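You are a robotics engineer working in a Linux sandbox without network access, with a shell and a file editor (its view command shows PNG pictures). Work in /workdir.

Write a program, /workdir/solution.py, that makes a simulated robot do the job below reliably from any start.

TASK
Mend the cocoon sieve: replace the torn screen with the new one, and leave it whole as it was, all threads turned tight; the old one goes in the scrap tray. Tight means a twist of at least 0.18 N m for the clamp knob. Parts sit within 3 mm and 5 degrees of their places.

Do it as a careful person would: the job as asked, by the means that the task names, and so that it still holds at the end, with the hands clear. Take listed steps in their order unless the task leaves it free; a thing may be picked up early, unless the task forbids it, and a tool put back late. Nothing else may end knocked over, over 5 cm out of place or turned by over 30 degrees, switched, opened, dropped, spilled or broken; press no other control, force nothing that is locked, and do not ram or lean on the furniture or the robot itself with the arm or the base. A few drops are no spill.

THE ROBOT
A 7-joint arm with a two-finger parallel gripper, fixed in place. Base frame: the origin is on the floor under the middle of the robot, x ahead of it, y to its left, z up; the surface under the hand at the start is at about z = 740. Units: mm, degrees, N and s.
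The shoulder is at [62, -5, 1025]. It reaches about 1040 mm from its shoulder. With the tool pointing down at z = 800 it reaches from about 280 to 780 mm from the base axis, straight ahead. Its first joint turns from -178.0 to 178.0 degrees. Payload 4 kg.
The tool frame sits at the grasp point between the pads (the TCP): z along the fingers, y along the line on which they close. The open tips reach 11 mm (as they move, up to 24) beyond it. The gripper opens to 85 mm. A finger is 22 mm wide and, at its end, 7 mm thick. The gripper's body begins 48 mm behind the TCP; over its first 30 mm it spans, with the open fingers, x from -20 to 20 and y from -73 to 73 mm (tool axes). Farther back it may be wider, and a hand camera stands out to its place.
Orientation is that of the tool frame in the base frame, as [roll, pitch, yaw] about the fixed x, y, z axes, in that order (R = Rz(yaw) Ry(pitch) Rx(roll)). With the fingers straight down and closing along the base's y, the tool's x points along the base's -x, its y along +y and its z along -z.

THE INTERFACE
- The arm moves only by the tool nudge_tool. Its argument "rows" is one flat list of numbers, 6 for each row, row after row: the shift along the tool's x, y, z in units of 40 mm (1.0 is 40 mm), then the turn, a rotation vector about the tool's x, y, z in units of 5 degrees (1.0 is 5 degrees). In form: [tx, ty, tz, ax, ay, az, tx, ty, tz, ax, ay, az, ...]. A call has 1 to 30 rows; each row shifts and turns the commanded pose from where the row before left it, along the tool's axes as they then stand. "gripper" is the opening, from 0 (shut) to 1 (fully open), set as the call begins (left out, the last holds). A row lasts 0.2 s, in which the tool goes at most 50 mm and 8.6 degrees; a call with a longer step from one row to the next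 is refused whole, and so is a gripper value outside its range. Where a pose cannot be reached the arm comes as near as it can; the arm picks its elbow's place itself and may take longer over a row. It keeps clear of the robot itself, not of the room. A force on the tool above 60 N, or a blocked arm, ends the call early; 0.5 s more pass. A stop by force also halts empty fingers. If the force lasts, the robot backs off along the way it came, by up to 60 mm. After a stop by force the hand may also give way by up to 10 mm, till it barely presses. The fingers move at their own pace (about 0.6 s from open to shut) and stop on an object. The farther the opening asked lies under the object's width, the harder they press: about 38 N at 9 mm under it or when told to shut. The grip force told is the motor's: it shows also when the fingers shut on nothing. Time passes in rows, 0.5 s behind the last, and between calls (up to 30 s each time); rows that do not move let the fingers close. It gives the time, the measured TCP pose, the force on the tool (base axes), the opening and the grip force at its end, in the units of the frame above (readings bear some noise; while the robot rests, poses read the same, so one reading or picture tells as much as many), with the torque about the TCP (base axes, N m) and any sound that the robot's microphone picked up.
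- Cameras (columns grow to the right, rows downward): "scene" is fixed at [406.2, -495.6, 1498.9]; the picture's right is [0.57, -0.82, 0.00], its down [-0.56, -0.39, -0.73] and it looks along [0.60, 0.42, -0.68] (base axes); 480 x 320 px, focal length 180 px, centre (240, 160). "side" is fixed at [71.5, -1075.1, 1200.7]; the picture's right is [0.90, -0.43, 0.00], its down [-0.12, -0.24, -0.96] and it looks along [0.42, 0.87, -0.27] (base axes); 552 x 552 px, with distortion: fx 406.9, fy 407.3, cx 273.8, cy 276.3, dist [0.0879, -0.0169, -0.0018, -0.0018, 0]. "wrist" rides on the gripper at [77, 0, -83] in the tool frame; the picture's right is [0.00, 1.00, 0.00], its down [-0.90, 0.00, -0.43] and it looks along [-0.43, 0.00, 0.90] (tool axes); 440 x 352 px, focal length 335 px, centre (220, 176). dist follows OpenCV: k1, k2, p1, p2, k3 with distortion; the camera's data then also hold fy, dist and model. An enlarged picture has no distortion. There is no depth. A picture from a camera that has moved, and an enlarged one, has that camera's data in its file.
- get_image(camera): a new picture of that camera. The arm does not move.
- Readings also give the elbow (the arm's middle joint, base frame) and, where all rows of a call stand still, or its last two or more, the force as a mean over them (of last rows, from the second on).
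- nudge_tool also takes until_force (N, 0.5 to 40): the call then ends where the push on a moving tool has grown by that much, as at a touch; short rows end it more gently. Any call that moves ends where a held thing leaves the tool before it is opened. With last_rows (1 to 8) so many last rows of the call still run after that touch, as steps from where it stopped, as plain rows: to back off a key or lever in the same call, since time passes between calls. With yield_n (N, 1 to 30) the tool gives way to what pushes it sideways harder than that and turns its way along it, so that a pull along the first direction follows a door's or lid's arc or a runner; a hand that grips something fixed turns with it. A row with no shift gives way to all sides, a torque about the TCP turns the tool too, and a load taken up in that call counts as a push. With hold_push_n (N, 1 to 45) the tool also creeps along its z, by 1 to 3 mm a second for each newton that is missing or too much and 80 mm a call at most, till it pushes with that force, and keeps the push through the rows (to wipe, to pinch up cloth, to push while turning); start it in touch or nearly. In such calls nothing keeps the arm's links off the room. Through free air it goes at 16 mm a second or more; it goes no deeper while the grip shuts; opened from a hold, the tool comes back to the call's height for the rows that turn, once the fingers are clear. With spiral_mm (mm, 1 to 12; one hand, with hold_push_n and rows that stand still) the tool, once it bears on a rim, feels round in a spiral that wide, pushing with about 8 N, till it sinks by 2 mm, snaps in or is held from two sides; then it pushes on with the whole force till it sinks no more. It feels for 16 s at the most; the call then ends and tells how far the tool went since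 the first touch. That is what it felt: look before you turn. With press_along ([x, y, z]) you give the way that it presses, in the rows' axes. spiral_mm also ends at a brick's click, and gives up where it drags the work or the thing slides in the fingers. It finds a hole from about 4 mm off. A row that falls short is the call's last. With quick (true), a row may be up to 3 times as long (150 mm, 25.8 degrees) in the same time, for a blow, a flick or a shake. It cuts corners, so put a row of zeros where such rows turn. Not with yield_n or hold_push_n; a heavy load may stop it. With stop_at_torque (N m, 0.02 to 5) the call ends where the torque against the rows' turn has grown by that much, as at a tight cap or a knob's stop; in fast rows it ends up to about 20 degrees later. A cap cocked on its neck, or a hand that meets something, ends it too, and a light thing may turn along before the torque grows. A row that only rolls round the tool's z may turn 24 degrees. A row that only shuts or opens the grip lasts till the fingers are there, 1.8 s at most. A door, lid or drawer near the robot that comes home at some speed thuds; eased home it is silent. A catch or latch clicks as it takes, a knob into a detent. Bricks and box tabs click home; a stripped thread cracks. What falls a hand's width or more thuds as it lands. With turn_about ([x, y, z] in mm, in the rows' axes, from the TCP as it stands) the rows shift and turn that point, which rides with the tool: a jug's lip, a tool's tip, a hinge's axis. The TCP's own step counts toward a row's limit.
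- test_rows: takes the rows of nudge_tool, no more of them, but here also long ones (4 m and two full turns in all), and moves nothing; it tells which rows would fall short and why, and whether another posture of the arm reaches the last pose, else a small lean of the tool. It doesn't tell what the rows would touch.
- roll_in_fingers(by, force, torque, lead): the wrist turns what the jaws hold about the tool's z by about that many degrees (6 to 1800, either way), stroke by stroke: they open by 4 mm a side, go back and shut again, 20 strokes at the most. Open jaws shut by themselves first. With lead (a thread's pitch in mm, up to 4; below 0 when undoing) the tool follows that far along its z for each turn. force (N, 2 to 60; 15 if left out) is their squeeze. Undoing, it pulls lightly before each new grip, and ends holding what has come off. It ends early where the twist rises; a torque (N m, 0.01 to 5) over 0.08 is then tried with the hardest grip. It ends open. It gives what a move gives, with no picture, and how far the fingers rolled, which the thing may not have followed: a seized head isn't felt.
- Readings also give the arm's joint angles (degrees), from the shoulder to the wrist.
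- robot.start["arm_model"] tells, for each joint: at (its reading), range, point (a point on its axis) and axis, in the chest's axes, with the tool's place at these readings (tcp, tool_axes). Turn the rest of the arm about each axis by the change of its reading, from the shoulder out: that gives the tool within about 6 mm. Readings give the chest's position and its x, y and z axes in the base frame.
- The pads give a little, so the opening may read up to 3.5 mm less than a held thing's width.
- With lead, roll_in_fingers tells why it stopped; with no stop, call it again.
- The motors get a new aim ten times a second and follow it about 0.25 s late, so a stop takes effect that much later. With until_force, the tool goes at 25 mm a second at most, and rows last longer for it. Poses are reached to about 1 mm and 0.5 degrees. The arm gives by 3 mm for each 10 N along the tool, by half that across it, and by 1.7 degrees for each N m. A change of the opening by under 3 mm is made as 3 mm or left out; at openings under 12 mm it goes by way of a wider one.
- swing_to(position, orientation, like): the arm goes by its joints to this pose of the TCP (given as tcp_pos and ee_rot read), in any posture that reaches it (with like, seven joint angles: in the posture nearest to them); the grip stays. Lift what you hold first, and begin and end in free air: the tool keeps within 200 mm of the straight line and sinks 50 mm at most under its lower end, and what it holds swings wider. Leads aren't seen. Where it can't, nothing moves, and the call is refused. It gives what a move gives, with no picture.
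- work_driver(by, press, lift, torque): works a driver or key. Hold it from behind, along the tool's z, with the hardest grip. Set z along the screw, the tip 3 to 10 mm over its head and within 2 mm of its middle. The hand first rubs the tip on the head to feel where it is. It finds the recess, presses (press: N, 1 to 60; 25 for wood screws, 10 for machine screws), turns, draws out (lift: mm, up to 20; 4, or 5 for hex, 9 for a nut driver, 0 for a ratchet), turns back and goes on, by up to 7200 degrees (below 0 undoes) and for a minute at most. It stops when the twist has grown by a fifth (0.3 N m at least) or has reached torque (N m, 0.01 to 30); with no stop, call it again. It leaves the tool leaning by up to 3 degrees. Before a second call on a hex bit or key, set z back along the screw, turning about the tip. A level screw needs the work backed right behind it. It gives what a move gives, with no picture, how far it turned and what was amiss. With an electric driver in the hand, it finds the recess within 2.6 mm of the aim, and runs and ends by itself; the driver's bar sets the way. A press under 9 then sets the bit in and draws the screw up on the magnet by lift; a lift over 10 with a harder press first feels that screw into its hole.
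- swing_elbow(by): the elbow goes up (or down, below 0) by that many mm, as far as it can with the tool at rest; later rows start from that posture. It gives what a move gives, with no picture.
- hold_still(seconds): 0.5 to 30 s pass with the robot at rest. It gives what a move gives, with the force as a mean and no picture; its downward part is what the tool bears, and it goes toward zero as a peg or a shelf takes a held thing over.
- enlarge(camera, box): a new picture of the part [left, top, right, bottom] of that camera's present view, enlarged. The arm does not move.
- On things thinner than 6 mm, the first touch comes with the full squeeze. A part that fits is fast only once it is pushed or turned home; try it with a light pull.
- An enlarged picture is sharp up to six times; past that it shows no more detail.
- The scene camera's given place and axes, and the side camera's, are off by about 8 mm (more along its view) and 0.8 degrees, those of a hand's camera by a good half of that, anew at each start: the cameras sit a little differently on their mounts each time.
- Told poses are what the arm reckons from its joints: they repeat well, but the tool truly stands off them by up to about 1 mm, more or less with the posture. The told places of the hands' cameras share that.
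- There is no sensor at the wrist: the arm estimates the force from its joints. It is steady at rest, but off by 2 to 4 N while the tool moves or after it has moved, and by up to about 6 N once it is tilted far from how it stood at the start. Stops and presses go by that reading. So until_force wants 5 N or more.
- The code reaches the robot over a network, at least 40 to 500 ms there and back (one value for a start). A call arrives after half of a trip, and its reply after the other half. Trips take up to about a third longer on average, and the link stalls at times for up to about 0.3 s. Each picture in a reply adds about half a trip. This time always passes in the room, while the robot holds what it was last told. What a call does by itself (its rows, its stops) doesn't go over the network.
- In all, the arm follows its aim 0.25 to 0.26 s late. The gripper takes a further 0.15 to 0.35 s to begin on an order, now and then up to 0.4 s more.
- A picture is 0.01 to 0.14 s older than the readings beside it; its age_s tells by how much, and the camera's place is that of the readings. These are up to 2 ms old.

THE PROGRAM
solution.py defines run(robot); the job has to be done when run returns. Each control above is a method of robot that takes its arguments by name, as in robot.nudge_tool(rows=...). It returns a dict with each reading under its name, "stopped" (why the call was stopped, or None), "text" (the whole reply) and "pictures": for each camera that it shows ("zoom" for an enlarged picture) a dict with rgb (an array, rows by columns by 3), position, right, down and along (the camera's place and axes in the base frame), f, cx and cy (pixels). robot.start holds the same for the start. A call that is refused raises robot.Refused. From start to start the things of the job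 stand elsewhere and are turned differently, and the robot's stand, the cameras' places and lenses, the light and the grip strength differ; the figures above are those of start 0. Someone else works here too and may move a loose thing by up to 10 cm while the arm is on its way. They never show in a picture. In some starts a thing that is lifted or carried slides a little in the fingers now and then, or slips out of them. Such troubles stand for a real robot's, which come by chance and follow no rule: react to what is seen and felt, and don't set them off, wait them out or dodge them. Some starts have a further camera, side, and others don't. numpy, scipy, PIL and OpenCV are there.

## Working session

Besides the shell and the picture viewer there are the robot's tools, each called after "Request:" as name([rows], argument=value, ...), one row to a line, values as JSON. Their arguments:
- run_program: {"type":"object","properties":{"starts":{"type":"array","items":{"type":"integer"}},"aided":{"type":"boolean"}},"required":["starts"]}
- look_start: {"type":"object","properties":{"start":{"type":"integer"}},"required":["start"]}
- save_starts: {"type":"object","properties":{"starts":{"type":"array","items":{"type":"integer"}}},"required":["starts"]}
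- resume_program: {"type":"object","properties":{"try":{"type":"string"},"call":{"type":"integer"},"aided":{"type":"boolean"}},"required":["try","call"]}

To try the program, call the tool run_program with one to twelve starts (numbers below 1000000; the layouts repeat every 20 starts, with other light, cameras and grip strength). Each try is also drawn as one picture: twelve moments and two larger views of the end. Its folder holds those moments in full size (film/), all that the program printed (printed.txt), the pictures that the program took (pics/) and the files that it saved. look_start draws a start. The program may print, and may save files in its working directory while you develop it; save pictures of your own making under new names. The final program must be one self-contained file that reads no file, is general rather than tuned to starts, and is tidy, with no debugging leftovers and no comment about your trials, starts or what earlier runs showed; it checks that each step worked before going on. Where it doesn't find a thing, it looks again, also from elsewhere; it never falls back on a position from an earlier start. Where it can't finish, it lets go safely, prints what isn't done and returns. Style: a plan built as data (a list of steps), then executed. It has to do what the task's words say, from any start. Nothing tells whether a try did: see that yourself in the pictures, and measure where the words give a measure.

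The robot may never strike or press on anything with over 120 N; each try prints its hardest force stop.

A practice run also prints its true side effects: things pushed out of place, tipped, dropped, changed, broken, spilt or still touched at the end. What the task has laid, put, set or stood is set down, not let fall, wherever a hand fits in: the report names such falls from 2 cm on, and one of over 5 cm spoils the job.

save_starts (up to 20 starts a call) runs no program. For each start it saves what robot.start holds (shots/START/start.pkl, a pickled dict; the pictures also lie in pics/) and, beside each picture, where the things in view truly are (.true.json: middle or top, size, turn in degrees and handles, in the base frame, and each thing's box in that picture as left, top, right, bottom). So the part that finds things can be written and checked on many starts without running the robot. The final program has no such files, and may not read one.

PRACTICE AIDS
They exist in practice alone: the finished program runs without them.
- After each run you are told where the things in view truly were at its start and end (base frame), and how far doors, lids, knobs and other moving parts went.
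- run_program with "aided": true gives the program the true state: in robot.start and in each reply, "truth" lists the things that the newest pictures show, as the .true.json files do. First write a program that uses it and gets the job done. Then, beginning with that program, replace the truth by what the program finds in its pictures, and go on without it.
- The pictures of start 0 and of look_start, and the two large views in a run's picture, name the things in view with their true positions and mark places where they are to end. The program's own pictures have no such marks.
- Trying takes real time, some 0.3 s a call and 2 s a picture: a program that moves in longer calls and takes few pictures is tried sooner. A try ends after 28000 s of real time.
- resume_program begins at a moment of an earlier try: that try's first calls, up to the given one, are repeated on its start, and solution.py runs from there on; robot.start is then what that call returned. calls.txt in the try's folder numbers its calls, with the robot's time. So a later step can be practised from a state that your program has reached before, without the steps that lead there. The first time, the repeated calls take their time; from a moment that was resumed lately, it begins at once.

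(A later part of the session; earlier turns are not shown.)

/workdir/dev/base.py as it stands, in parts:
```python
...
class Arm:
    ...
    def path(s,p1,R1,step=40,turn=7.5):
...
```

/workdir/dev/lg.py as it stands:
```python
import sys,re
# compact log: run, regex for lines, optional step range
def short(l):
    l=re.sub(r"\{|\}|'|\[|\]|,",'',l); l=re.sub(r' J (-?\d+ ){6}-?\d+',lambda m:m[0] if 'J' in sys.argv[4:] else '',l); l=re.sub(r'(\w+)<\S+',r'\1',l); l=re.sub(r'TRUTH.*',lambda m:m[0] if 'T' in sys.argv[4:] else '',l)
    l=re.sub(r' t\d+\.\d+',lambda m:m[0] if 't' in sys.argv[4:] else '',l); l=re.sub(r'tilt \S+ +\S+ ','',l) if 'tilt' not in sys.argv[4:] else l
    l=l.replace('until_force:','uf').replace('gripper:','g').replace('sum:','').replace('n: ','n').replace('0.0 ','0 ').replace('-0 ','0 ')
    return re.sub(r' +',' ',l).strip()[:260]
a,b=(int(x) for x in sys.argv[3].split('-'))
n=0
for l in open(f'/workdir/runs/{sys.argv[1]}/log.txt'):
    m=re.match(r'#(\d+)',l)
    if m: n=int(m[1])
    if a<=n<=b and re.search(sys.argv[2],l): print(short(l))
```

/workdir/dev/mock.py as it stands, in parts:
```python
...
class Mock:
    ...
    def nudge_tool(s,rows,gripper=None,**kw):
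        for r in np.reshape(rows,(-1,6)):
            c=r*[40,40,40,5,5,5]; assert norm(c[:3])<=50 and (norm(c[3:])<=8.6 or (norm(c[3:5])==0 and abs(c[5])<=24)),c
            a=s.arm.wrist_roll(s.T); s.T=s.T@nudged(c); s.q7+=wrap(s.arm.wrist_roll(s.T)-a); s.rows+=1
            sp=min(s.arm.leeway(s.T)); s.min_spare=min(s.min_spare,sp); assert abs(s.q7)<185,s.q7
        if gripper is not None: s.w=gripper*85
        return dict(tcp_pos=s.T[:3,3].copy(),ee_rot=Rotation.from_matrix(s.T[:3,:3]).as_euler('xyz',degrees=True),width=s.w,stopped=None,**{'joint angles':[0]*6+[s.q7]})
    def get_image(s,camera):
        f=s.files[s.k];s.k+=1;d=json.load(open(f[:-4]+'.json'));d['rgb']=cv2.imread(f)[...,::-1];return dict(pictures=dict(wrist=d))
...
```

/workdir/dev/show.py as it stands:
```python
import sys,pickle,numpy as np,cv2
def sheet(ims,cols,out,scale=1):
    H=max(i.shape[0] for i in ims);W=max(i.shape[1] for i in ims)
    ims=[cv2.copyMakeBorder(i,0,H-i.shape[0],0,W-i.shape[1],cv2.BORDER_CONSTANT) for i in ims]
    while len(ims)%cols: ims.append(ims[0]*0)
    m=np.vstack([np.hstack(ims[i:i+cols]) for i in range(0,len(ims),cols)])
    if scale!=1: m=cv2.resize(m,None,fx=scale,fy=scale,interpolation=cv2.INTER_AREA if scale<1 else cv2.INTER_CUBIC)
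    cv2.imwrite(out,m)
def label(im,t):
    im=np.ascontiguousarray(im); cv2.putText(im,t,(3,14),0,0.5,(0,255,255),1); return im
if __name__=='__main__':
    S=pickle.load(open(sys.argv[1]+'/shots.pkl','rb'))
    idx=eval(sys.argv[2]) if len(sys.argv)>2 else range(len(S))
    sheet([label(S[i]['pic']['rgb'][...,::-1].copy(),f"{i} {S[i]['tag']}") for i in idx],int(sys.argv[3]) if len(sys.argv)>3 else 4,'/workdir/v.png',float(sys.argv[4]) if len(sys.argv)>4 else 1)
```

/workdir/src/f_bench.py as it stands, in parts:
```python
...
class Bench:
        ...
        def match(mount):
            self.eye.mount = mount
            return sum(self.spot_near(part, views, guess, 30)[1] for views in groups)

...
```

```bash
cd /workdir && ls runs/051_start111 runs/051_start111/pics | head -40; tail -n 75 runs/051_start111/calls.txt | cut -c1-260
```

```text
runs/051_start111:
calls.txt
film
film.png
pics
printed.txt
solution.py

runs/051_start111/pics:
000_scene.json
000_scene.png
000_side.json
000_side.png
000_wrist.json
000_wrist.png
005_wrist.json
005_wrist.png
008_wrist.json
008_wrist.png
010_wrist.json
010_wrist.png
013_wrist.json
013_wrist.png
015_wrist.json
015_wrist.png
017_wrist.json
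017_wrist.png
020_wrist.json
020_wrist.png
022_wrist.json
022_wrist.png
025_wrist.json
025_wrist.png
027_wrist.json
027_wrist.png
030_wrist.json
030_wrist.png
032_wrist.json
032_wrist.png
035_wrist.json
410 1434.7 s nudge_tool
411 1434.8 s get_image
412 1436.9 s nudge_tool
413 1437.0 s get_image
414 1439.3 s nudge_tool
415 1439.4 s get_image
416 1441.1 s nudge_tool
417 1441.2 s get_image
418 1443.3 s nudge_tool
419 1443.5 s get_image
420 1445.6 s nudge_tool
421 1445.7 s get_image
422 1447.8 s nudge_tool
423 1448.0 s get_image
424 1456.2 s nudge_tool
425 1456.3 s get_image
426 1461.7 s nudge_tool
427 1461.8 s get_image
428 1464.2 s nudge_tool
429 1469.0 s swing_to
430 1472.2 s nudge_tool
431 1472.4 s get_image
432 1475.2 s nudge_tool
433 1475.3 s get_image
434 1477.4 s nudge_tool
435 1477.6 s get_image
436 1479.9 s nudge_tool
437 1480.0 s get_image
438 1482.3 s nudge_tool
439 1482.4 s get_image
440 1485.3 s nudge_tool
441 1485.5 s get_image
442 1488.3 s nudge_tool
443 1488.4 s get_image
444 1490.5 s nudge_tool
445 1490.7 s get_image
446 1499.6 s nudge_tool
447 1499.7 s get_image
448 1501.0 s nudge_tool
449 1503.0 s nudge_tool
450 1504.8 s nudge_tool
451 1507.4 s nudge_tool
452 1512.3 s nudge_tool
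453 1514.7 s nudge_tool
454 1516.2 s nudge_tool
455 1517.6 s nudge_tool
456 1518.7 s nudge_tool
457 1520.0 s nudge_tool
458 1520.1 s get_image
459 1525.8 s nudge_tool
460 1525.9 s get_image
461 1527.3 s nudge_tool
462 1529.4 s nudge_tool
463 1531.1 s nudge_tool
464 1532.9 s nudge_tool
465 1538.2 s nudge_tool
466 1539.1 s nudge_tool
467 1539.9 s nudge_tool
468 1541.5 s nudge_tool
469 1542.3 s nudge_tool
470 1543.2 s nudge_tool
471 1544.8 s nudge_tool
472 1545.7 s nudge_tool
473 1546.5 s nudge_tool
474 1548.2 s nudge_tool
475 1549.0 s nudge_tool
476 1549.8 s nudge_tool
477 1551.4 s nudge_tool
478 1552.2 s nudge_tool
479 1553.1 s nudge_tool
480 1554.7 s nudge_tool
481 1560.8 s nudge_tool
482 1562.0 s nudge_tool
483 1563.1 s nudge_tool
484 1564.6 s nudge_tool
```

```bash
cd /workdir && cat dev/build.py; cat dev/edit.py; cat dev/tr.py; cat dev/pics.py; ls dev src; cat dev/harness.py 2>/dev/null | head -150
```

```text
import sys,glob,pickle,base64,argparse
ap=argparse.ArgumentParser();ap.add_argument('--resume');ap.add_argument('--step',type=int);ap.add_argument('--last',type=int,default=999);ap.add_argument('--extra');ap.add_argument('--final',action='store_true')
a=ap.parse_args()
src=''.join(open(f).read() for f in sorted(glob.glob('/workdir/src/*.py')))
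if not a.final:
    res=None
    if a.resume:
        n,blob=pickle.load(open(f'/workdir/runs/{a.resume}/meta.pkl','rb'))['states'][a.step]
        res=(a.step,base64.b64encode(blob).decode());print('resume at call (within that try)',n)
    am=pickle.load(open('/workdir/shots/0/start.pkl','rb'))['arm_model']
    import numpy as np; src+='\nARM_MODEL='+repr({k:np.asarray(v).tolist() for k,v in am.items()})
    src+=f'\nRESUME={res!r}\nLAST={a.last}\n'+open('/workdir/dev/tail.py').read()
    if a.extra: src+=open(a.extra).read()
open('/workdir/solution.py','w').write(src);compile(src,'solution.py','exec')

def sub(path,a,b):
    s=open(path).read(); assert a in s,(path,a); open(path,'w').write(s.replace(a,b))
def between(path,a,b,new):
    s=open(path).read(); i=s.index(a); j=s.index(b,i) if b else len(s); open(path,'w').write(s[:i]+new+s[j:])
H,P,C,A,G,B,J=['/workdir/src/'+f+'.py' for f in 'a_head b_parts c_eye d_arm e_grasp f_bench g_job'.split()]
import sys,glob,re,subprocess
# the lines before each trouble
k=int(sys.argv[2]) if len(sys.argv)>2 else 4
src=open('/workdir/dev/lg.py').read(); argv=sys.argv; sys.argv=[0,0,0,0,'J']; exec(src[:src.index('a,b=')])
for run in sorted(glob.glob(f'/workdir/runs/{argv[1]}*')):
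    L=open(run+'/log.txt').read().split('\n')
    for i,l in enumerate(L):
        if 'TROUBLE' in l:
            print('--',run[-12:],l[13:])
            for x in L[max(0,i-k):i]: print('   ',re.sub(r'the force on the tool changed.*','',short(x))[:200])
import sys,glob,json,pickle,numpy as np,cv2,time
sys.path.insert(0,'/workdir/dev')
from show import sheet,label
exec(''.join(open(f).read() for f in sorted(glob.glob('/workdir/src/*.py'))))
np.set_printoptions(precision=2,suppress=True,linewidth=200)
def mkeye():
    e=Eye.__new__(Eye); e.mount=e.told_mount=MOUNT; e.table_colour=np.full(3,150,np.float32); return e
class Run:
    def __init__(s,run):
        s.M=pickle.load(open(f'/workdir/runs/{run}/meta.pkl','rb'))['meta']
        f=sorted(glob.glob(f'/workdir/runs/{run}/pics/*.png'),key=lambda x:int(x.split('/')[-1].split('_')[0]))
        s.files=f[-len(s.M):] if s.M else []
    def bgr(s,i): return cv2.imread(s.files[i])
    def pic(s,i):
        d=json.load(open(s.files[i][:-4]+'.json')); d['rgb']=s.bgr(i)[...,::-1]; return d
    def view(s,i,eye=None):
        m=s.M[i]
        if eye is None: eye=mkeye(); eye.mount=m['mount']; eye.table_colour=m['colour']; eye.told_mount=m.get('told',MOUNT)
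        return View(eye,s.pic(i),m['opening'])
def draw(view,part,pose,k=2,tracer=None,span=3):
    im=cv2.resize(view.rgb[...,::-1].astype(np.uint8),None,fx=k,fy=k,interpolation=cv2.INTER_CUBIC)
    im[cv2.resize(view.open,None,fx=k,fy=k,interpolation=cv2.INTER_NEAREST)==0,2]=90
    e=(tracer or trace_part)(view,part,pose,span)
    for p in view.project(carry(pose,e.points)): cv2.circle(im,tuple(int(v) for v in (p+.5)*k),1,(255,0,255),-1)
    for p,m in zip(e.pixels,e.misses(pose)):
        cv2.circle(im,tuple(int(v) for v in (p+.5)*k),1,(0,255,0) if abs(m)<.5 else (0,0,255),-1)
    return im
PARTS = {p.name: p for p in (FRAME, YELLOW, GREEN, TORN, NEW, TRAY, PAN, KNOB_PAIR, *KNOBS)}
if __name__=='__main__':
    ims=[]
    for a in sys.argv[3:]:
        r,idx=a.split(':');R=Run(r)
        ims+=[label(R.bgr(i),f"{r[4:]} {i} {R.M[i]['tag'][:30]}") for i in eval('['+idx+']')]
    sheet(ims,int(sys.argv[1]),'/workdir/v.png',float(sys.argv[2]))
dev:
base.py
build.py
cov.py
e_job_old.txt
edit.py
geo1.py
holds.pkl
jam.py
lg.py
met.py
mock.py
offs.py
pics.py
sh.py
show.py
st.py
t1.py
t10.py
t12.py
t13.py
t14.py
t15.py
t16.py
t2.py
t20.py
t21.py
t22.py
t23.py
t24.py
t25.py
t26.py
t3.py
t4.py
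t5.py
t6.py
t7.py
t8.py
t9.py
tail.py
tail_survey.py
tr.py
x1.py
x2.py
x3.py
x4.py
x5.py
x6.py
x7.py
x8.py
x9.py
xs.py

src:
a_head.py
b_parts.py
c_eye.py
d_arm.py
e_grasp.py
f_bench.py
g_job.py
```

```bash
cd /workdir && cat dev/tail.py; cat dev/show.py; cat dev/lg.py; ls runs/051_start111/pics/*.png | xargs -n1 basename | sed 's/_wrist.png//' | tr '\n' ' '; echo; sed -n 335,412p runs/051_start111/calls.txt | awk '{printf "%s:%s:%s ", $1,$2,substr($4,1,5)}'
```

```text
# ================= development harness
import pickle, time as _time, traceback, base64, zlib, sys as _sys
np.set_printoptions(precision=2, suppress=True, linewidth=250)
PARTS = {p.name: p for p in (FRAME, YELLOW, GREEN, TORN, NEW, TRAY, PAN, KNOB_PAIR, *KNOBS)}
class _P(pickle.Pickler):
    def persistent_id(s, o):
        return o.name if isinstance(o, Part) else ('G', o.tool.tolist(), float(o.thickness), float(o.lean)) if isinstance(o, Grasp) else None
class _U(pickle.Unpickler):
    def persistent_load(s, n): return PARTS[n] if isinstance(n, str) else Grasp(np.array(n[1]), *n[2:])
def _dump(o):
    import io; f = io.BytesIO(); _P(f).dump(o); return zlib.compress(f.getvalue())
def _load(b):
    import io; return _U(io.BytesIO(zlib.decompress(b))).load()
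LOG = []
def log(*a):
    LOG.append(' '.join(str(x) for x in a))
def _callers():
    f = _sys._getframe(2); out = []
    while f:
        if isinstance(f.f_locals.get('self'), Job) and f.f_code.co_name not in ('g', 'attempt'): out.append(f.f_code.co_name)
        f = f.f_back
    return '<'.join(out[:4])
_ti = Exception.__init__
def _tinit(self, *a): _ti(self, *a); log('!!!! TROUBLE', *a)
Trouble.__init__ = _tinit
class Spy:
    def __init__(s, robot):
        s._r = robot; s.start = robot.start; s.Refused = robot.Refused; s.n = 0; s.meta = []; s.truth = {}; s.job = None
    def __getattr__(s, name):
        def call(**kw):
            r = getattr(s._r, name)(**kw); s.n += 1
            k = dict(kw)
            if 'rows' in k:
                rows = np.reshape(k.pop('rows'), (-1, 6)); k['n'] = len(rows); k['sum'] = (rows.sum(0) * [40, 40, 40, 5, 5, 5]).round(1).tolist()
            if 'gripper' in k: k['gripper'] = round(float(k['gripper']) * 85)
            k = {a: (round(float(b), 2) if isinstance(b, (float, np.floating)) else b) for a, b in k.items()}
            if r.get('pictures'):
                j = s.job
                s.meta.append(dict(n=s.n, tag=_callers(), kw=kw, opening=j.arm.opening, truth=r.get('truth'), held=j.held.name if j.held else None, in_hand=j.in_hand, pan=j.pan, table=j.table, mount=j.eye.mount, told=j.eye.told_mount, colour=j.eye.table_colour, stack=[p.name for p in j.fitted], loose={p.name: v for p, v in j.loose.items()}))
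                tr = []
                for t in r.get('truth') or []:
                    if 'centre' in t and any(w in t['name'] for w in ('screen', 'clamp', 'pan', 'tray')):
                        v = (t['name'], *t['centre'], t['yaw'], t.get('tilt'))
                        if v not in s.truth: s.truth[v] = 1; tr.append(' '.join(str(x) for x in v))
                log(f'#{s.n} pic{len(s.meta) - 1}', _callers(), k if name != 'get_image' else '', ('TRUTH ' + '; '.join(tr)) if tr else '')
            elif 'tcp_pos' in r:
                extra = [x[:160] for x in r['text'].split('\n') if not x.startswith(('time', 'tcp_pos', 'ee_rot', 'force:', 'moment', 'width', 'grasp_f', 'joint', 'elbow', 'chest', 'mean force', 'stopped in row'))]
                log(f'#{s.n} t{r["time"]}', _callers(), name if name != 'nudge_tool' else '', k, r['tcp_pos'], r['ee_rot'], 'F', r['force'], 'M', r['moment'], 'w', r['width'], 'J', [round(x) for x in r['joint angles']], ('STOP ' + r["stopped"][:200]) if r['stopped'] else '', extra or '')
            else: log(f'#{s.n}', name, k, r['text'][:300])
            return r
        return call
def _wrap(cls, name, fmt):
    f = getattr(cls, name)
    def g(self, *a, **k):
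        r = f(self, *a, **k); log('     ', name, fmt(self, a, r)); return r
    g.__name__ = name
    setattr(cls, name, g)
def _pp(p): return 'None' if p is None else f'{p[:3, 3]} yaw {yaw_of(p):.2f} tilt {change_of(inv(flat(0, 0, 0, yaw_of(p))) @ p)[3:5]}'
_wrap(Eye, 'fit', lambda s, a, r: f'{a[0].name} {_pp(r[0])} q {r[1]:.2f}')
_sp = Eye.spot
def _spl(self, *a, **k):
    r = _sp(self, *a, **k)
    if 'match' not in _callers2(): log('      spot', f'{a[0].name} {_pp(r[0])} s {r[1]:.2f}')
    return r
Eye.spot = _spl
_wrap(Eye, 'calibrate', lambda s, a, r: f'{_pp(r)} mount {change_of(inv(MOUNT) @ s.mount)}')
_wrap(Job, 'check_hold', lambda s, a, r: f'slid {change_of(s.grasp.tool @ s.in_hand)}' if s.held else '')
_wrap(Job, 'gauge', lambda s, a, r: f'rise {r[1]:.2f}')
_wrap(Job, 'turn_home', lambda s, a, r: f'borne {r:.2f}')
_fp = Arm.centre
def _fpl(self, aim, *a):
    r = _fp(self, aim, *a); log('      centre', change_of(inv(aim) @ r[0])[:2], 'play', round(r[1], 1), 'res', change_of(inv(r[0]) @ self.pose)[:2]); return r
Arm.centre = _fpl
_go = Arm.try_go
def _tg(self, *goals, **k):
    r = _go(self, *goals, **k); e = self.pose[:3, 3] - goals[-1][:3, 3]
    if 'slip_on' in _callers2(): log('      err', e, change_of(self.pose @ inv(goals[-1]))[3:])
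    return r
def _callers2():
    f = _sys._getframe(1); out = []
    while f: out.append(f.f_code.co_name); f = f.f_back
    return out
Arm.try_go = _tg
SKIP = ('robot', 'arm', 'eye', 'survey_views')
def _state(job): return _dump(({k: v for k, v in vars(job).items() if k not in SKIP}, vars(job.eye)))
def _finish(spy, states):
    open('log.txt', 'w').write('\n'.join(LOG) + '\n')
    pickle.dump(dict(meta=spy.meta, states=states), open('meta.pkl', 'wb'))
def run(robot):
    if 'arm_model' not in robot.start: robot.start['arm_model'] = ARM_MODEL
    if 'wrist' not in (robot.start.get('pictures') or {}): robot.start['pictures'] = {'wrist': dict(position=[0, 0, 0], right=[1, 0, 0], down=[0, 1, 0], along=[0, 0, 1])}
    spy = Spy(robot); job = spy.job = Job(spy); states = {}; first = 0
    if RESUME:
        first, blob = RESUME; a, b = _load(base64.b64decode(blob)); vars(job).update(a); vars(job.eye).update(b)
    try:
        if 'experiment' in globals(): return experiment(job, first)
        for i, (step, *args) in enumerate(PLAN):
            if i < first: continue
            if i >= LAST: break
            states[i] = (spy.n, _state(job)); log(f'==== step {i} after call {spy.n}', step.__name__, [getattr(a, 'name', a) for a in args])
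            if not job.attempt(step, *args): job.give_up(); raise Trouble('gave up at step %d' % i)
            states[i + 1] = (spy.n, _state(job))
            if 'after' in globals(): after(job, i)
        print('DONE')
    except Exception as e:
        log(traceback.format_exc()); print('FAILED', repr(e)[:200])
    finally:
        _finish(spy, states)
import sys,pickle,numpy as np,cv2
def sheet(ims,cols,out,scale=1):
    H=max(i.shape[0] for i in ims);W=max(i.shape[1] for i in ims)
    ims=[cv2.copyMakeBorder(i,0,H-i.shape[0],0,W-i.shape[1],cv2.BORDER_CONSTANT) for i in ims]
    while len(ims)%cols: ims.append(ims[0]*0)
    m=np.vstack([np.hstack(ims[i:i+cols]) for i in range(0,len(ims),cols)])
    if scale!=1: m=cv2.resize(m,None,fx=scale,fy=scale,interpolation=cv2.INTER_AREA if scale<1 else cv2.INTER_CUBIC)
    cv2.imwrite(out,m)
def label(im,t):
    im=np.ascontiguousarray(im); cv2.putText(im,t,(3,14),0,0.5,(0,255,255),1); return im
if __name__=='__main__':
    S=pickle.load(open(sys.argv[1]+'/shots.pkl','rb'))
    idx=eval(sys.argv[2]) if len(sys.argv)>2 else range(len(S))
    sheet([label(S[i]['pic']['rgb'][...,::-1].copy(),f"{i} {S[i]['tag']}") for i in idx],int(sys.argv[3]) if len(sys.argv)>3 else 4,'/workdir/v.png',float(sys.argv[4]) if len(sys.argv)>4 else 1)
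import sys,re
# compact log: run, regex for lines, optional step range
def short(l):
    l=re.sub(r"\{|\}|'|\[|\]|,",'',l); l=re.sub(r' J (-?\d+ ){6}-?\d+',lambda m:m[0] if 'J' in sys.argv[4:] else '',l); l=re.sub(r'(\w+)<\S+',r'\1',l); l=re.sub(r'TRUTH.*',lambda m:m[0] if 'T' in sys.argv[4:] else '',l)
    l=re.sub(r' t\d+\.\d+',lambda m:m[0] if 't' in sys.argv[4:] else '',l); l=re.sub(r'tilt \S+ +\S+ ','',l) if 'tilt' not in sys.argv[4:] else l
    l=l.replace('until_force:','uf').replace('gripper:','g').replace('sum:','').replace('n: ','n').replace('0.0 ','0 ').replace('-0 ','0 ')
    return re.sub(r' +',' ',l).strip()[:260]
a,b=(int(x) for x in sys.argv[3].split('-'))
n=0
for l in open(f'/workdir/runs/{sys.argv[1]}/log.txt'):
    m=re.match(r'#(\d+)',l)
    if m: n=int(m[1])
    if a<=n<=b and re.search(sys.argv[2],l): print(short(l))
000_scene.png 000_side.png 000 005 008 010 013 015 017 020 022 025 027 030 032 035 037 039 042 044 052 054 056 059 061 064 066 069 072 083 086 098 104 106 132 135 137 161 163 174 176 184 188 190 192 194 196 198 200 202 205 215 217 229 231 233 240 244 246 248 250 253 255 257 259 261 263 275 277 279 285 286 290 306 308 314 315 319 335 337 343 344 349 364 366 373 374 378 393 395 402 404 426 428 430 437 439 453 455 457 459 461 463 465 467 469 471 475 477 479 481 483 485 487 489 492 503 505 
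335:1093.6:nudge 336:1095.8:nudge 337:1096.7:nudge 338:1096.8:get_i 339:1103.6:nudge 340:1110.2:nudge 341:1111.6:nudge 342:1113.1:nudge 343:1114.9:nudge 344:1116.5:nudge 345:1118.3:nudge 346:1119.2:nudge 347:1125.8:nudge 348:1131.5:nudge 349:1132.9:nudge 350:1134.2:nudge 351:1135.2:nudge 352:1136.6:nudge 353:1136.8:get_i 354:1140.9:nudge 355:1141.0:get_i 356:1142.2:nudge 357:1144.2:nudge 358:1145.6:nudge 359:1147.5:nudge 360:1153.9:nudge 361:1154.0:get_i 362:1156.6:nudge 363:1156.7:get_i 364:1160.5:nudge 365:1162.1:nudge 366:1163.2:nudge 367:1164.4:nudge 368:1166.1:nudge 369:1167.3:nudge 370:1168.9:nudge 371:1169.8:nudge 372:1170.6:nudge 373:1219.9:roll_ 374:1220.7:nudge 375:1279.6:roll_ 376:1280.6:nudge 377:1339.8:roll_ 378:1340.8:nudge 379:1355.5:roll_ 380:1356.9:nudge 381:1358.1:nudge 382:1359.4:nudge 383:1359.5:get_i 384:1364.8:nudge 385:1365.0:get_i 386:1370.8:nudge 387:1371.0:get_i 388:1372.1:nudge 389:1374.2:nudge 390:1376.1:nudge 391:1378.0:nudge 392:1384.6:nudge 393:1385.7:nudge 394:1385.8:get_i 395:1388.4:nudge 396:1388.6:get_i 397:1392.2:nudge 398:1393.5:nudge 399:1395.1:nudge 400:1396.3:nudge 401:1398.0:nudge 402:1398.8:nudge 403:1399.9:nudge 404:1424.3:roll_ 405:1425.3:nudge 406:1427.0:nudge 407:1428.8:swing 408:1432.3:nudge 409:1432.4:get_i 410:1434.7:nudge 411:1434.8:get_i 412:1436.9:nudge 
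```

```bash
cd /workdir && python3 - <<'E'
import sys,glob,cv2
sys.path.insert(0,'dev')
from show import sheet,label
fs=sorted(glob.glob('runs/051_start111/pics/*_wrist.png'))
ims=[label(cv2.imread(f),f.split('/')[-1][:3]) for f in fs if int(f.split('/')[-1][:3]) in (430,437,439,459,461,463,471,479,485,492,503,505)]
sheet(ims,4,'v.png',0.8)
E
```

```text
(no output)
```

View /workdir/v.png

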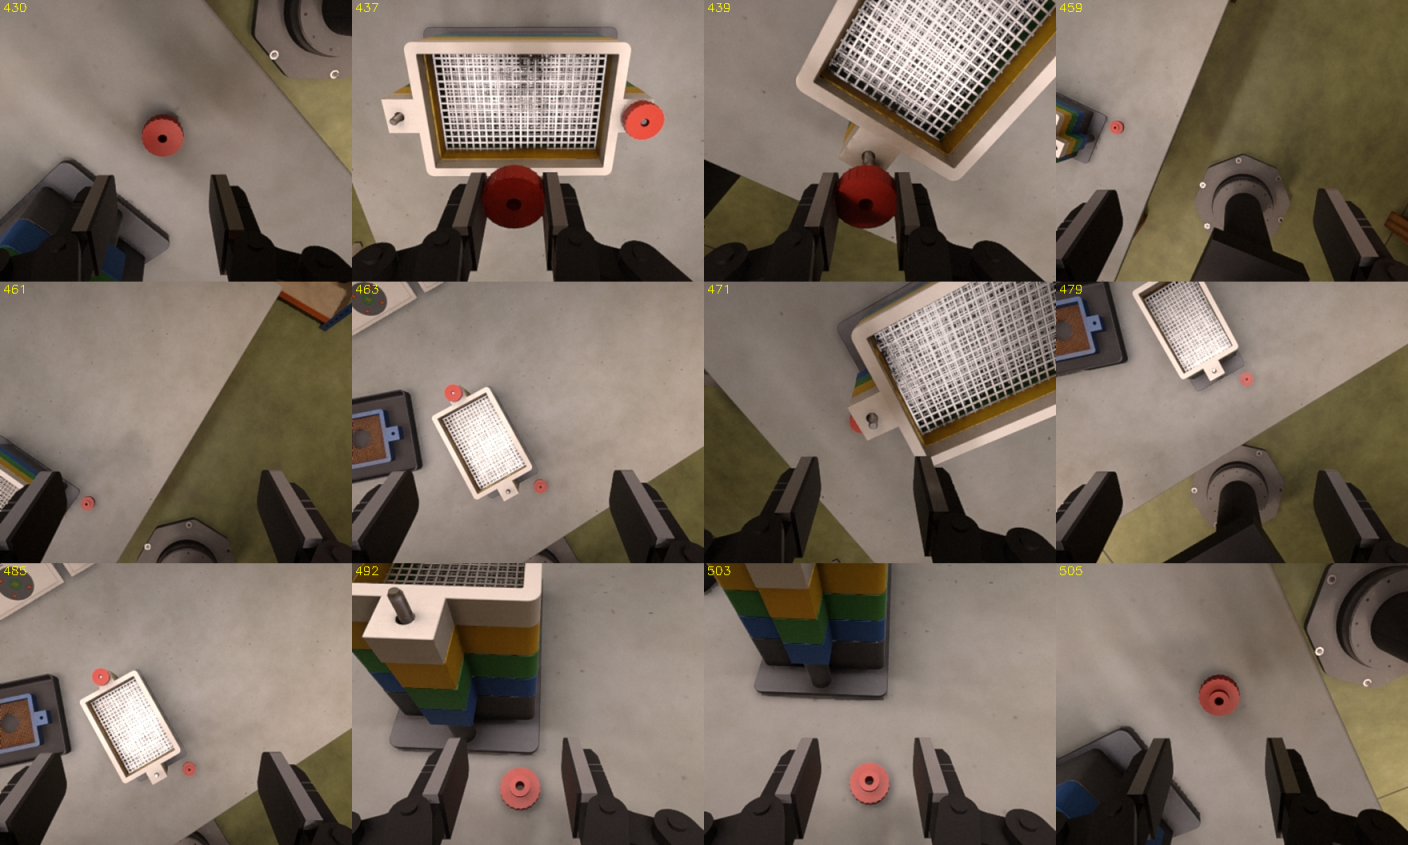

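```bash
cd /workdir && cp -r src src_051 && python3 dev/build.py
```

```text
(no output)
```

Request:
run_program(starts=[111], aided=true)

```text
start 111: the program ran to its end; ended at 1694 s after 472 calls; force stops 0; side effects: none; picture: runs/052_start111/film.png
truly, at the start (base frame, mm): sieve pan middle [690.0, -298.0, 809.0], turned 177.0 degrees; new screen middle [846.0, -588.0, 751.0], turned -98.0 degrees; green screen middle [690.0, -298.0, 817.0], turned 177.0 degrees; yellow screen middle [690.0, -298.0, 839.0], turned 177.0 degrees; clamp frame middle [690.0, -298.0, 858.0], turned 177.0 degrees; clamp knob middle [783.0, -303.0, 873.0], turned 177.0 degrees; clamp knob middle [597.0, -292.0, 873.0], turned 177.0 degrees; torn screen middle [690.0, -298.0, 795.0], turned 177.0 degrees; scrap tray top [740.0, -1.0, 744.0], turned -111.0 degrees
truly, at the end (base frame, mm): sieve pan middle [690.0, -297.0, 809.0], turned 176.0 degrees; new screen middle [690.0, -297.0, 795.0], turned 176.0 degrees; green screen middle [690.0, -297.0, 817.0], turned 176.0 degrees; yellow screen middle [691.0, -297.0, 839.0], turned 176.0 degrees; clamp frame middle [689.0, -297.0, 858.0], turned 176.0 degrees; clamp knob middle [783.0, -304.0, 873.0], turned -125.0 degrees; clamp knob middle [597.0, -290.0, 873.0], turned -130.0 degrees; torn screen middle [739.0, -2.0, 755.0], turned -110.0 degrees; scrap tray top [740.0, -1.0, 744.0], turned -111.0 degrees; scrap tray middle [740.0, -1.0, 757.0], turned -111.0 degrees
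Trouble: the green screen does not lift.
DONE
```

```bash
cd /workdir && cat > solution.py <<'E'
def run(robot):
    print(robot.start["text"])
    def pic():
        r=robot.get_image(camera="wrist")
        for t in r.get("truth") or []:
            if 'knob' in t['name'] or 'frame' in t['name']: print({k:v for k,v in t.items() if k!='box'})
        try: robot.get_image(camera="side")
        except Exception as e: print(e)
    pic()
    r=robot.roll_in_fingers(by=720,lead=1.0,force=20,torque=0.2)
    print(r["text"])
    pic()
E
```

```text
(no output)
```

Request:
resume_program(try="051_start111", call=403, aided=true)

```text
start 111: the program ran to its end; ended at 1450 s after 5 calls; force stops 0; side effects: none; picture: runs/053_start111/film.png
truly, at the start (base frame, mm): sieve pan middle [690.0, -298.0, 809.0], turned 177.0 degrees; new screen middle [846.0, -588.0, 751.0], turned -98.0 degrees; green screen middle [690.0, -298.0, 817.0], turned 177.0 degrees; yellow screen middle [690.0, -298.0, 839.0], turned 177.0 degrees; clamp frame middle [690.0, -298.0, 858.0], turned 177.0 degrees; clamp knob middle [783.0, -303.0, 873.0], turned 177.0 degrees; clamp knob middle [597.0, -292.0, 873.0], turned 177.0 degrees; torn screen middle [690.0, -298.0, 795.0], turned 177.0 degrees; scrap tray top [740.0, -1.0, 744.0], turned -111.0 degrees
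truly, at the end (base frame, mm): sieve pan middle [588.0, -248.0, 809.0], turned 177.0 degrees; new screen middle [588.0, -248.0, 795.0], turned 177.0 degrees; green screen middle [589.0, -249.0, 817.0], turned 177.0 degrees; yellow screen middle [589.0, -248.0, 839.0], turned 177.0 degrees; clamp frame middle [587.0, -248.0, 858.0], turned 177.0 degrees; clamp knob middle [681.0, -252.0, 873.0], turned -144.0 degrees; clamp knob middle [495.0, -244.0, 877.0], turned -75.0 degrees; torn screen middle [739.0, -2.0, 755.0], turned -111.0 degrees; scrap tray top [740.0, -1.0, 744.0], turned -111.0 degrees; scrap tray middle [740.0, -1.0, 757.0], turned -111.0 degrees
time: 1399.9
tcp_pos: [494.5, -244.2, 896.7]
ee_rot: [179.9, 0.0, 30.4]
force: [-0.8, 0.4, -1.2]
moment: [-0.05, -0.04, -0.01]
width: 26.9
grasp_force: 42.0
joint angles: [-31.9, 33.8, -3.8, 88.8, 2.6, 57.4, 57.7]
elbow: [254.8, -128.1, 1375.1]
joints allow a turn about the tool's z of: [280.0, -160.0]
chest position: [0.1, 0.0, 1024.8]
chest axes: [[1.0, 0.0, 0.0], [0.0, 1.0, -0.0001], [0.0, 0.0001, 1.0]]
{'name': 'clamp frame', 'centre': [588.0, -248.0, 858.0], 'size': [208.0, 110.0, 16.0], 'yaw': 177.0, 'tilt': 0, 'foot_top_z': [850.0, 867.0]}
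{'name': 'clamp knob', 'centre': [681.0, -253.0, 873.0], 'size': [28.0, 28.0, 15.0], 'yaw': -144.0, 'tilt': 0, 'foot_top_z': [866.0, 881.0]}
{'name': 'clamp knob', 'centre': [495.0, -244.0, 879.0], 'size': [28.0, 28.0, 15.0], 'yaw': -74.0, 'tilt': 0, 'foot_top_z': [872.0, 887.0]}
time: 1449.3
tcp_pos: [494.7, -243.6, 895.6]
ee_rot: [-179.2, -0.3, -149.8]
force: [0.1, 0.3, -0.5]
mean force: [0.36, 0.39, -0.61]
moment: [-0.16, 0.28, 0.09]
width: 40.7
grasp_force: 0.0
joint angles: [-4.2, 37.6, 40.6, 90.6, -26.2, 61.1, -98.3]
elbow: [319.0, -26.0, 1355.9]
chest position: [0.1, -0.1, 1024.8]
chest axes: [[1.0, 0.0, 0.0], [0.0, 1.0, 0.0], [0.0, 0.0, 1.0]]
fingers rolled: 720.0
strokes: 5
{'name': 'clamp frame', 'centre': [587.0, -248.0, 858.0], 'size': [208.0, 110.0, 16.0], 'yaw': 177.0, 'tilt': 0, 'foot_top_z': [850.0, 866.0]}
{'name': 'clamp knob', 'centre': [681.0, -252.0, 873.0], 'size': [28.0, 28.0, 15.0], 'yaw': -144.0, 'tilt': 0, 'foot_top_z': [866.0, 881.0]}
{'name': 'clamp knob', 'centre': [495.0, -244.0, 877.0], 'size': [28.0, 28.0, 15.0], 'yaw': -75.0, 'tilt': 0, 'foot_top_z': [870.0, 885.0]}
```

```bash
cd /workdir && cat > solution.py <<'E'
def run(robot):
    print(robot.start["text"])
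    r=robot.get_image(camera="wrist")
    for t in r.get("truth") or []:
        if 'knob' in t['name'] or 'frame' in t['name']: print({k:v for k,v in t.items() if k!='box'})
    r=robot.get_image(camera="scene")
    for t in r.get("truth") or []:
        if 'knob' in t['name'] or 'frame' in t['name']: print({k:v for k,v in t.items() if k!='box'})
E
```

```text
(no output)
```

Request:
resume_program(try="051_start111", call=404, aided=true)

```text
start 111: the program ran to its end; ended at 1425 s after 2 calls; force stops 0; side effects: sv pan is still touched; picture: runs/054_start111/film.png
truly, at the start (base frame, mm): sieve pan middle [690.0, -298.0, 809.0], turned 177.0 degrees; new screen middle [846.0, -588.0, 751.0], turned -98.0 degrees; green screen middle [690.0, -298.0, 817.0], turned 177.0 degrees; yellow screen middle [690.0, -298.0, 839.0], turned 177.0 degrees; clamp frame middle [690.0, -298.0, 858.0], turned 177.0 degrees; clamp knob middle [783.0, -303.0, 873.0], turned 177.0 degrees; clamp knob middle [597.0, -292.0, 873.0], turned 177.0 degrees; torn screen middle [690.0, -298.0, 795.0], turned 177.0 degrees; scrap tray top [740.0, -1.0, 744.0], turned -111.0 degrees
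truly, at the end (base frame, mm): sieve pan middle [588.0, -248.0, 809.0], turned 177.0 degrees; new screen middle [588.0, -248.0, 795.0], turned 177.0 degrees; green screen middle [589.0, -249.0, 817.0], turned 177.0 degrees; yellow screen middle [589.0, -248.0, 839.0], turned 177.0 degrees; clamp frame middle [587.0, -248.0, 858.0], turned 177.0 degrees; clamp knob middle [681.0, -252.0, 873.0], turned -144.0 degrees; clamp knob middle [453.0, -288.0, 747.0], turned -117.0 degrees; torn screen middle [739.0, -2.0, 755.0], turned -111.0 degrees; scrap tray middle [740.0, -1.0, 757.0], turned -111.0 degrees
time: 1424.3
tcp_pos: [495.2, -247.4, 901.9]
ee_rot: [-179.3, -0.2, -50.0]
force: [-0.2, 0.4, 0.9]
mean force: [0.21, 0.28, 2.01]
moment: [-0.1, 0.13, 0.02]
width: 0.0
grasp_force: 34.0
joint angles: [-20.4, 33.6, 15.5, 88.8, -10.7, 58.6, -11.0]
elbow: [277.1, -87.1, 1374.1]
chest position: [0.1, -0.1, 1024.8]
chest axes: [[1.0, 0.0, 0.0], [0.0, 1.0, 0.0], [0.0, 0.0, 1.0]]
heard: thud
fingers rolled: 260.0
strokes: 2
stopped: the grip shut on nothing
{'name': 'clamp frame', 'centre': [587.0, -248.0, 858.0], 'size': [208.0, 110.0, 16.0], 'yaw': 177.0, 'tilt': 0, 'foot_top_z': [850.0, 866.0]}
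{'name': 'clamp knob', 'centre': [681.0, -252.0, 873.0], 'size': [28.0, 28.0, 15.0], 'yaw': -144.0, 'tilt': 0, 'foot_top_z': [866.0, 881.0]}
{'name': 'clamp knob', 'centre': [453.0, -288.0, 747.0], 'size': [28.0, 28.0, 15.0], 'yaw': -117.0, 'tilt': 180, 'foot_top_z': [740.0, 755.0]}
{'name': 'clamp frame', 'centre': [587.0, -248.0, 858.0], 'size': [208.0, 110.0, 16.0], 'yaw': 177.0, 'tilt': 0, 'foot_top_z': [850.0, 866.0]}
{'name': 'clamp knob', 'centre': [681.0, -252.0, 873.0], 'size': [28.0, 28.0, 15.0], 'yaw': -144.0, 'tilt': 0, 'foot_top_z': [866.0, 881.0]}
{'name': 'clamp knob', 'centre': [453.0, -288.0, 747.0], 'size': [28.0, 28.0, 15.0], 'yaw': -117.0, 'tilt': 180, 'foot_top_z': [740.0, 755.0]}
```

Request:
resume_program(try="051_start111", call=465, aided=true)

```text
start 111: the program ran to its end; ended at 1539 s after 2 calls; force stops 0; side effects: sv nut1 is still touched; picture: runs/055_start111/film.png
truly, at the start (base frame, mm): sieve pan middle [690.0, -298.0, 809.0], turned 177.0 degrees; new screen middle [846.0, -588.0, 751.0], turned -98.0 degrees; green screen middle [690.0, -298.0, 817.0], turned 177.0 degrees; yellow screen middle [690.0, -298.0, 839.0], turned 177.0 degrees; clamp frame middle [690.0, -298.0, 858.0], turned 177.0 degrees; clamp knob middle [783.0, -303.0, 873.0], turned 177.0 degrees; clamp knob middle [597.0, -292.0, 873.0], turned 177.0 degrees; torn screen middle [690.0, -298.0, 795.0], turned 177.0 degrees; scrap tray top [740.0, -1.0, 744.0], turned -111.0 degrees
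truly, at the end (base frame, mm): sieve pan middle [588.0, -248.0, 809.0], turned 177.0 degrees; new screen middle [588.0, -248.0, 795.0], turned 177.0 degrees; green screen middle [589.0, -249.0, 817.0], turned 177.0 degrees; yellow screen middle [589.0, -248.0, 839.0], turned 177.0 degrees; clamp frame middle [587.0, -248.0, 858.0], turned 177.0 degrees; clamp knob middle [681.0, -252.0, 873.0], turned -144.0 degrees; clamp knob middle [518.0, -270.0, 948.0], turned 17.0 degrees; torn screen middle [739.0, -2.0, 755.0], turned -111.0 degrees; scrap tray middle [740.0, -1.0, 757.0], turned -111.0 degrees
time: 1538.2
tcp_pos: [520.1, -269.4, 966.5]
ee_rot: [179.7, 0.2, 13.8]
force: [-1.1, -0.4, 0.4]
moment: [0.03, -0.05, -0.13]
width: 28.1
grasp_force: 42.0
joint angles: [-58.8, 76.8, -114.8, 73.1, -96.2, -117.4, 175.2]
elbow: [258.8, -357.1, 1127.1]
out of reach, approached as far as the arm can: row 22 (row 22: joint 6, 7 at its end (1 is at the shoulder); short by 7.0 mm and 8.0 degrees)
joints allow a turn about the tool's z of: [360.0, 0.0]
chest position: [0.1, -0.1, 1024.8]
chest axes: [[1.0, 0.0, 0.0], [0.0, 1.0, 0.0], [0.0, 0.0, 1.0]]
{'name': 'clamp frame', 'centre': [587.0, -248.0, 858.0], 'size': [208.0, 110.0, 16.0], 'yaw': 177.0, 'tilt': 0, 'foot_top_z': [850.0, 866.0]}
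{'name': 'clamp knob', 'centre': [681.0, -252.0, 873.0], 'size': [28.0, 28.0, 15.0], 'yaw': -144.0, 'tilt': 0, 'foot_top_z': [866.0, 881.0]}
{'name': 'clamp knob', 'centre': [518.0, -270.0, 948.0], 'size': [28.0, 28.0, 15.0], 'yaw': 17.0, 'tilt': 180, 'foot_top_z': [940.0, 956.0]}
{'name': 'clamp frame', 'centre': [587.0, -248.0, 858.0], 'size': [208.0, 110.0, 16.0], 'yaw': 177.0, 'tilt': 0, 'foot_top_z': [850.0, 866.0]}
{'name': 'clamp knob', 'centre': [681.0, -252.0, 873.0], 'size': [28.0, 28.0, 15.0], 'yaw': -144.0, 'tilt': 0, 'foot_top_z': [866.0, 881.0]}
{'name': 'clamp knob', 'centre': [518.0, -270.0, 948.0], 'size': [28.0, 28.0, 15.0], 'yaw': 17.0, 'tilt': 180, 'foot_top_z': [941.0, 956.0]}
```

```bash
cd /workdir && cat > solution.py <<'E'
def run(robot):
    def short(r): print(r["time"],r["tcp_pos"],r["ee_rot"],r["force"],r["moment"],r["width"],r.get("fingers rolled"),r.get("strokes"),r.get("heard"),r["stopped"])
    def pic():
        r=robot.get_image(camera="wrist")
        for t in r.get("truth") or []:
            if 'knob' in t['name'] and t['centre'][0]<600: print({k:v for k,v in t.items() if k!='box'})
    r=robot.roll_in_fingers(by=720,lead=1.0,force=20,torque=0.2)
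    short(r)
    pic()
E
ls runs/051_start111/film runs/054_start111/film
```

```text
runs/051_start111/film:
00_0s.png
01_28s.png
02_56s.png
03_92s.png
04_127s.png
05_163s.png
06_378s.png
07_569s.png
08_754s.png
09_980s.png
10_1220s.png
11_1565s.png

runs/054_start111/film:
00_1399s.png
01_1399s.png
02_1399s.png
03_1425s.png
04_1425s.png
05_1425s.png
06_1425s.png
07_1425s.png
08_1425s.png
09_1425s.png
10_1425s.png
11_1425s.png
```

Request:
resume_program(try="051_start111", call=403, aided=true)

```text
start 111: the program ran to its end; ended at 1449 s after 2 calls; force stops 0; side effects: none; picture: runs/056_start111/film.png
truly, at the start (base frame, mm): sieve pan middle [690.0, -298.0, 809.0], turned 177.0 degrees; new screen middle [846.0, -588.0, 751.0], turned -98.0 degrees; green screen middle [690.0, -298.0, 817.0], turned 177.0 degrees; yellow screen middle [690.0, -298.0, 839.0], turned 177.0 degrees; clamp frame middle [690.0, -298.0, 858.0], turned 177.0 degrees; clamp knob middle [783.0, -303.0, 873.0], turned 177.0 degrees; clamp knob middle [597.0, -292.0, 873.0], turned 177.0 degrees; torn screen middle [690.0, -298.0, 795.0], turned 177.0 degrees; scrap tray top [740.0, -1.0, 744.0], turned -111.0 degrees
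truly, at the end (base frame, mm): sieve pan middle [588.0, -248.0, 809.0], turned 177.0 degrees; new screen middle [588.0, -249.0, 795.0], turned 177.0 degrees; green screen middle [589.0, -249.0, 817.0], turned 177.0 degrees; yellow screen middle [589.0, -248.0, 839.0], turned 177.0 degrees; clamp frame middle [587.0, -248.0, 858.0], turned 177.0 degrees; clamp knob middle [681.0, -252.0, 873.0], turned -144.0 degrees; clamp knob middle [495.0, -244.0, 877.0], turned -75.0 degrees; torn screen middle [739.0, -2.0, 755.0], turned -111.0 degrees; scrap tray top [740.0, -1.0, 744.0], turned -111.0 degrees; scrap tray middle [740.0, -1.0, 757.0], turned -111.0 degrees
1449.2 [495.1, -243.8, 894.5] [-179.2, -0.6, -149.6] [-0.5, 0.4, -0.4] [-0.2, 0.04, 0.03] 40.7 720.0 5 None None
{'name': 'clamp knob', 'centre': [495.0, -244.0, 877.0], 'size': [28.0, 28.0, 15.0], 'yaw': -75.0, 'tilt': 0, 'foot_top_z': [870.0, 885.0]}
```

```bash
cd /workdir && python3 - <<'E'
import glob,re,numpy as np
rows=[]
for f in sorted(glob.glob('runs/0[2-5]*/log.txt')):
    L=[l for l in open(f) if re.match(r'#\d+ t',l)]
    for a,b in zip(L,L[1:]):
        if 'roll_in_fingers' in b and "'by': 720" in b and 'set_on_stud' in a:
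            g=lambda l:[float(x) for x in re.search(r'\} \[([^\]]*)\]',l)[1].split(',')]
            pa,pb=g(a),g(b)
            t=float(re.search(r' t([\d.]+)',b)[1])-float(re.search(r' t([\d.]+)',a)[1])
            rows.append((pb[2]-pa[2],np.hypot(pb[0]-pa[0],pb[1]-pa[1]),t,f[5:18],b[b.index(' w '):].strip()[:170]))
d=np.array([r[:3] for r in rows]);print(len(d));print(np.percentile(d,[0,5,25,50,75,95,100],axis=0).round(1))
for r in sorted(rows)[-8:]+sorted(rows)[:4]: print(np.round(r[:3],1),*r[3:])
print()
for r in sorted(rows,key=lambda r:r[2])[:6]+sorted(rows,key=lambda r:r[2])[-4:]: print(np.round(r[:3],1),*r[3:])
E
grep -h "TROUBLE" runs/0[3-5]*/log.txt | sed 's/first \|second //; s/yellow screen\|green screen\|new screen\|torn screen\|clamp frame/RING/' | sort | uniq -c | sort -rn | head -30; ls -d runs/0[3-5]* | wc -l
```

```text
137
[[-3.5  0.1 48.9]
 [-2.7  0.1 49. ]
 [-2.   0.4 49.2]
 [-1.7  0.6 49.6]
 [-1.3  0.9 50.1]
 [-0.8  1.6 50.9]
 [ 2.1  2.  51.6]]
[-0.8  0.5 49.7] 025_start68/l w 41.2 J [9, 40, 30, 82, -21, 64, -104]  ['fingers rolled: 720.0', 'strokes: 5']
[-0.7  1.6 50.9] 026_start83/l w 41.2 J [42, 22, 63, 122, -26, 51, -90]  ['fingers rolled: 720.0', 'strokes: 5']
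[-0.6  0.3 49.5] 041_start201/ w 41.2 J [7, 36, 37, 91, -24, 62, -99]  ['fingers rolled: 720.0', 'strokes: 5']
[-0.5  0.4 49.3] 039_start93/l w 41.2 J [8, 0, 12, 139, -2, 40, -117]  ['fingers rolled: 720.0', 'strokes: 5']
[-0.3  0.3 49.7] 041_start209/ w 41.5 J [37, 33, 39, 98, -23, 58, -98]  ['fingers rolled: 720.0', 'strokes: 5']
[ 0.1  0.7 49.2] 042_start217/ w 42.0 J [8, 31, 46, 103, -27, 57, -95]  ['fingers rolled: 720.0', 'strokes: 5']
[ 1.3  0.5 50. ] 050_start236/ w 41.6 J [-7, 58, 21, 39, -18, 85, -113]  ['fingers rolled: 720.0', 'strokes: 5']
[ 2.1  0.8 49.6] 050_start224/ w 41.2 J [23, 46, 25, 67, -18, 70, -108]  ['fingers rolled: 720.0', 'strokes: 5']
[-3.5  1.4 51.5] 036_start89/l w 40.8 J [47, 18, 63, 127, -22, 46, -93]  ['fingers rolled: 720.0', 'strokes: 5']
[-3.3  0.1 49.4] 035_start90/l w 40.9 J [-4, 34, 37, 96, -24, 58, -99]  ['fingers rolled: 720.0', 'strokes: 5']
[-3.1  0.9 49.5] 036_start89/l w 40.8 J [34, 32, 34, 98, -20, 57, -101]  ['fingers rolled: 720.0', 'strokes: 5']
[-3.1  1.6 48.9] 036_start82/l w 41.2 J [-15, 37, 37, 90, -24, 62, -100]  ['fingers rolled: 720.0', 'strokes: 5']

[-3.1  1.6 48.9] 036_start82/l w 41.2 J [-15, 37, 37, 90, -24, 62, -100]  ['fingers rolled: 720.0', 'strokes: 5']
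[-1.9  1.5 48.9] 041_start206/ w 41.7 J [3, 28, 45, 108, -25, 54, -95]  ['fingers rolled: 720.0', 'strokes: 5']
[-1.6  0.9 48.9] 041_start207/ w 41.6 J [20, 48, 29, 65, -23, 73, -106]  ['fingers rolled: 720.0', 'strokes: 5']
[-2.   0.7 48.9] 049_start215/ w 42.0 J [2, 36, 38, 92, -25, 60, -98]  ['fingers rolled: 720.0', 'strokes: 5']
[-1.4  0.6 48.9] 025_start62/l w 41.1 J [-12, 38, 40, 90, -27, 62, -98]  ['fingers rolled: 720.0', 'strokes: 5']
[-1.5  0.6 48.9] 039_start98/l w 41.5 J [-16, 33, 53, 105, -31, 59, -89]  ['fingers rolled: 720.0', 'strokes: 5']
[-3.5  1.4 51.5] 036_start89/l w 40.8 J [47, 18, 63, 127, -22, 46, -93]  ['fingers rolled: 720.0', 'strokes: 5']
[-1.9  0.6 51.5] 041_start203/ w 41.3 J [42, 21, 62, 124, -25, 49, -90]  ['fingers rolled: 720.0', 'strokes: 5']
[-1.9  0.3 51.6] 041_start209/ w 41.5 J [45, 19, 63, 126, -24, 48, -91]  ['fingers rolled: 720.0', 'strokes: 5']
[-1.6  1.6 51.6] 050_start223/ w 41.3 J [43, 20, 62, 124, -24, 49, -91]  ['fingers rolled: 720.0', 'strokes: 5']
     30 !!!! TROUBLE the RING has slid in the fingers
      8 !!!! TROUBLE the RING sticks on the studs
      7 !!!! TROUBLE the RING does not lift
      6 !!!! TROUBLE the fingers missed the clamp knob
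      6 !!!! TROUBLE the fingers missed the RING
      6 !!!! TROUBLE the fingers met something on the way to the RING
      6 !!!! TROUBLE the clamp knob has slid in the fingers
      6 !!!! TROUBLE the clamp knob does not go onto its stud
      5 !!!! TROUBLE the RING is not where it should be
      4 !!!! TROUBLE the clamp knob is not where it should be
      3 !!!! TROUBLE the fingers met something on the way to the clamp knob
      3 !!!! TROUBLE not found: sieve pan
      2 !!!! TROUBLE the clamp knob is out of reach
      2 !!!! TROUBLE the arm fell short of its goal
      2 !!!! TROUBLE gave up at step 15
      2 !!!! TROUBLE gave up at step 12
      1 !!!! TROUBLE the scrap tray is not where it should be
      1 !!!! TROUBLE gave up at step 5
      1 !!!! TROUBLE gave up at step 11
91
```

```bash
cd /workdir && cat > solution.py <<'E'
import numpy as np
def run(robot):
    def short(tag,r): print(tag,r["time"],r["tcp_pos"],r["ee_rot"],r["force"],r["moment"],r["width"],[round(x) for x in r["joint angles"]],(r["stopped"] or '')[:60],r.get("heard"))
    def pic():
        r=robot.get_image(camera="wrist")
        for t in r.get("truth") or []:
            if 'knob' in t['name'] and t['centre'][0]<600: print('    ',t['centre'],t['yaw'],t['tilt'],t['foot_top_z'])
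    def send(tag,steps,**k):
        r=robot.nudge_tool(rows=(np.array(steps,float)/[40,40,40,5,5,5]).ravel().tolist(),**k); short(tag,r); return r
    def pull():
        z0=robot.nudge_tool(rows=[0]*6)["tcp_pos"][2]
        r=send('pull',[[0,0,-1,0,0,0]]*3,until_force=6); pic()
        send('back',[[0,0,1,0,0,0]]*3,until_force=6)
    pull()
    for a in (10,20,30,60,60):
        send(f'roll{a}',[[0,0,0,0,0,10]]*(a//10)); pic()
        pull()
E
```

```text
(no output)
```

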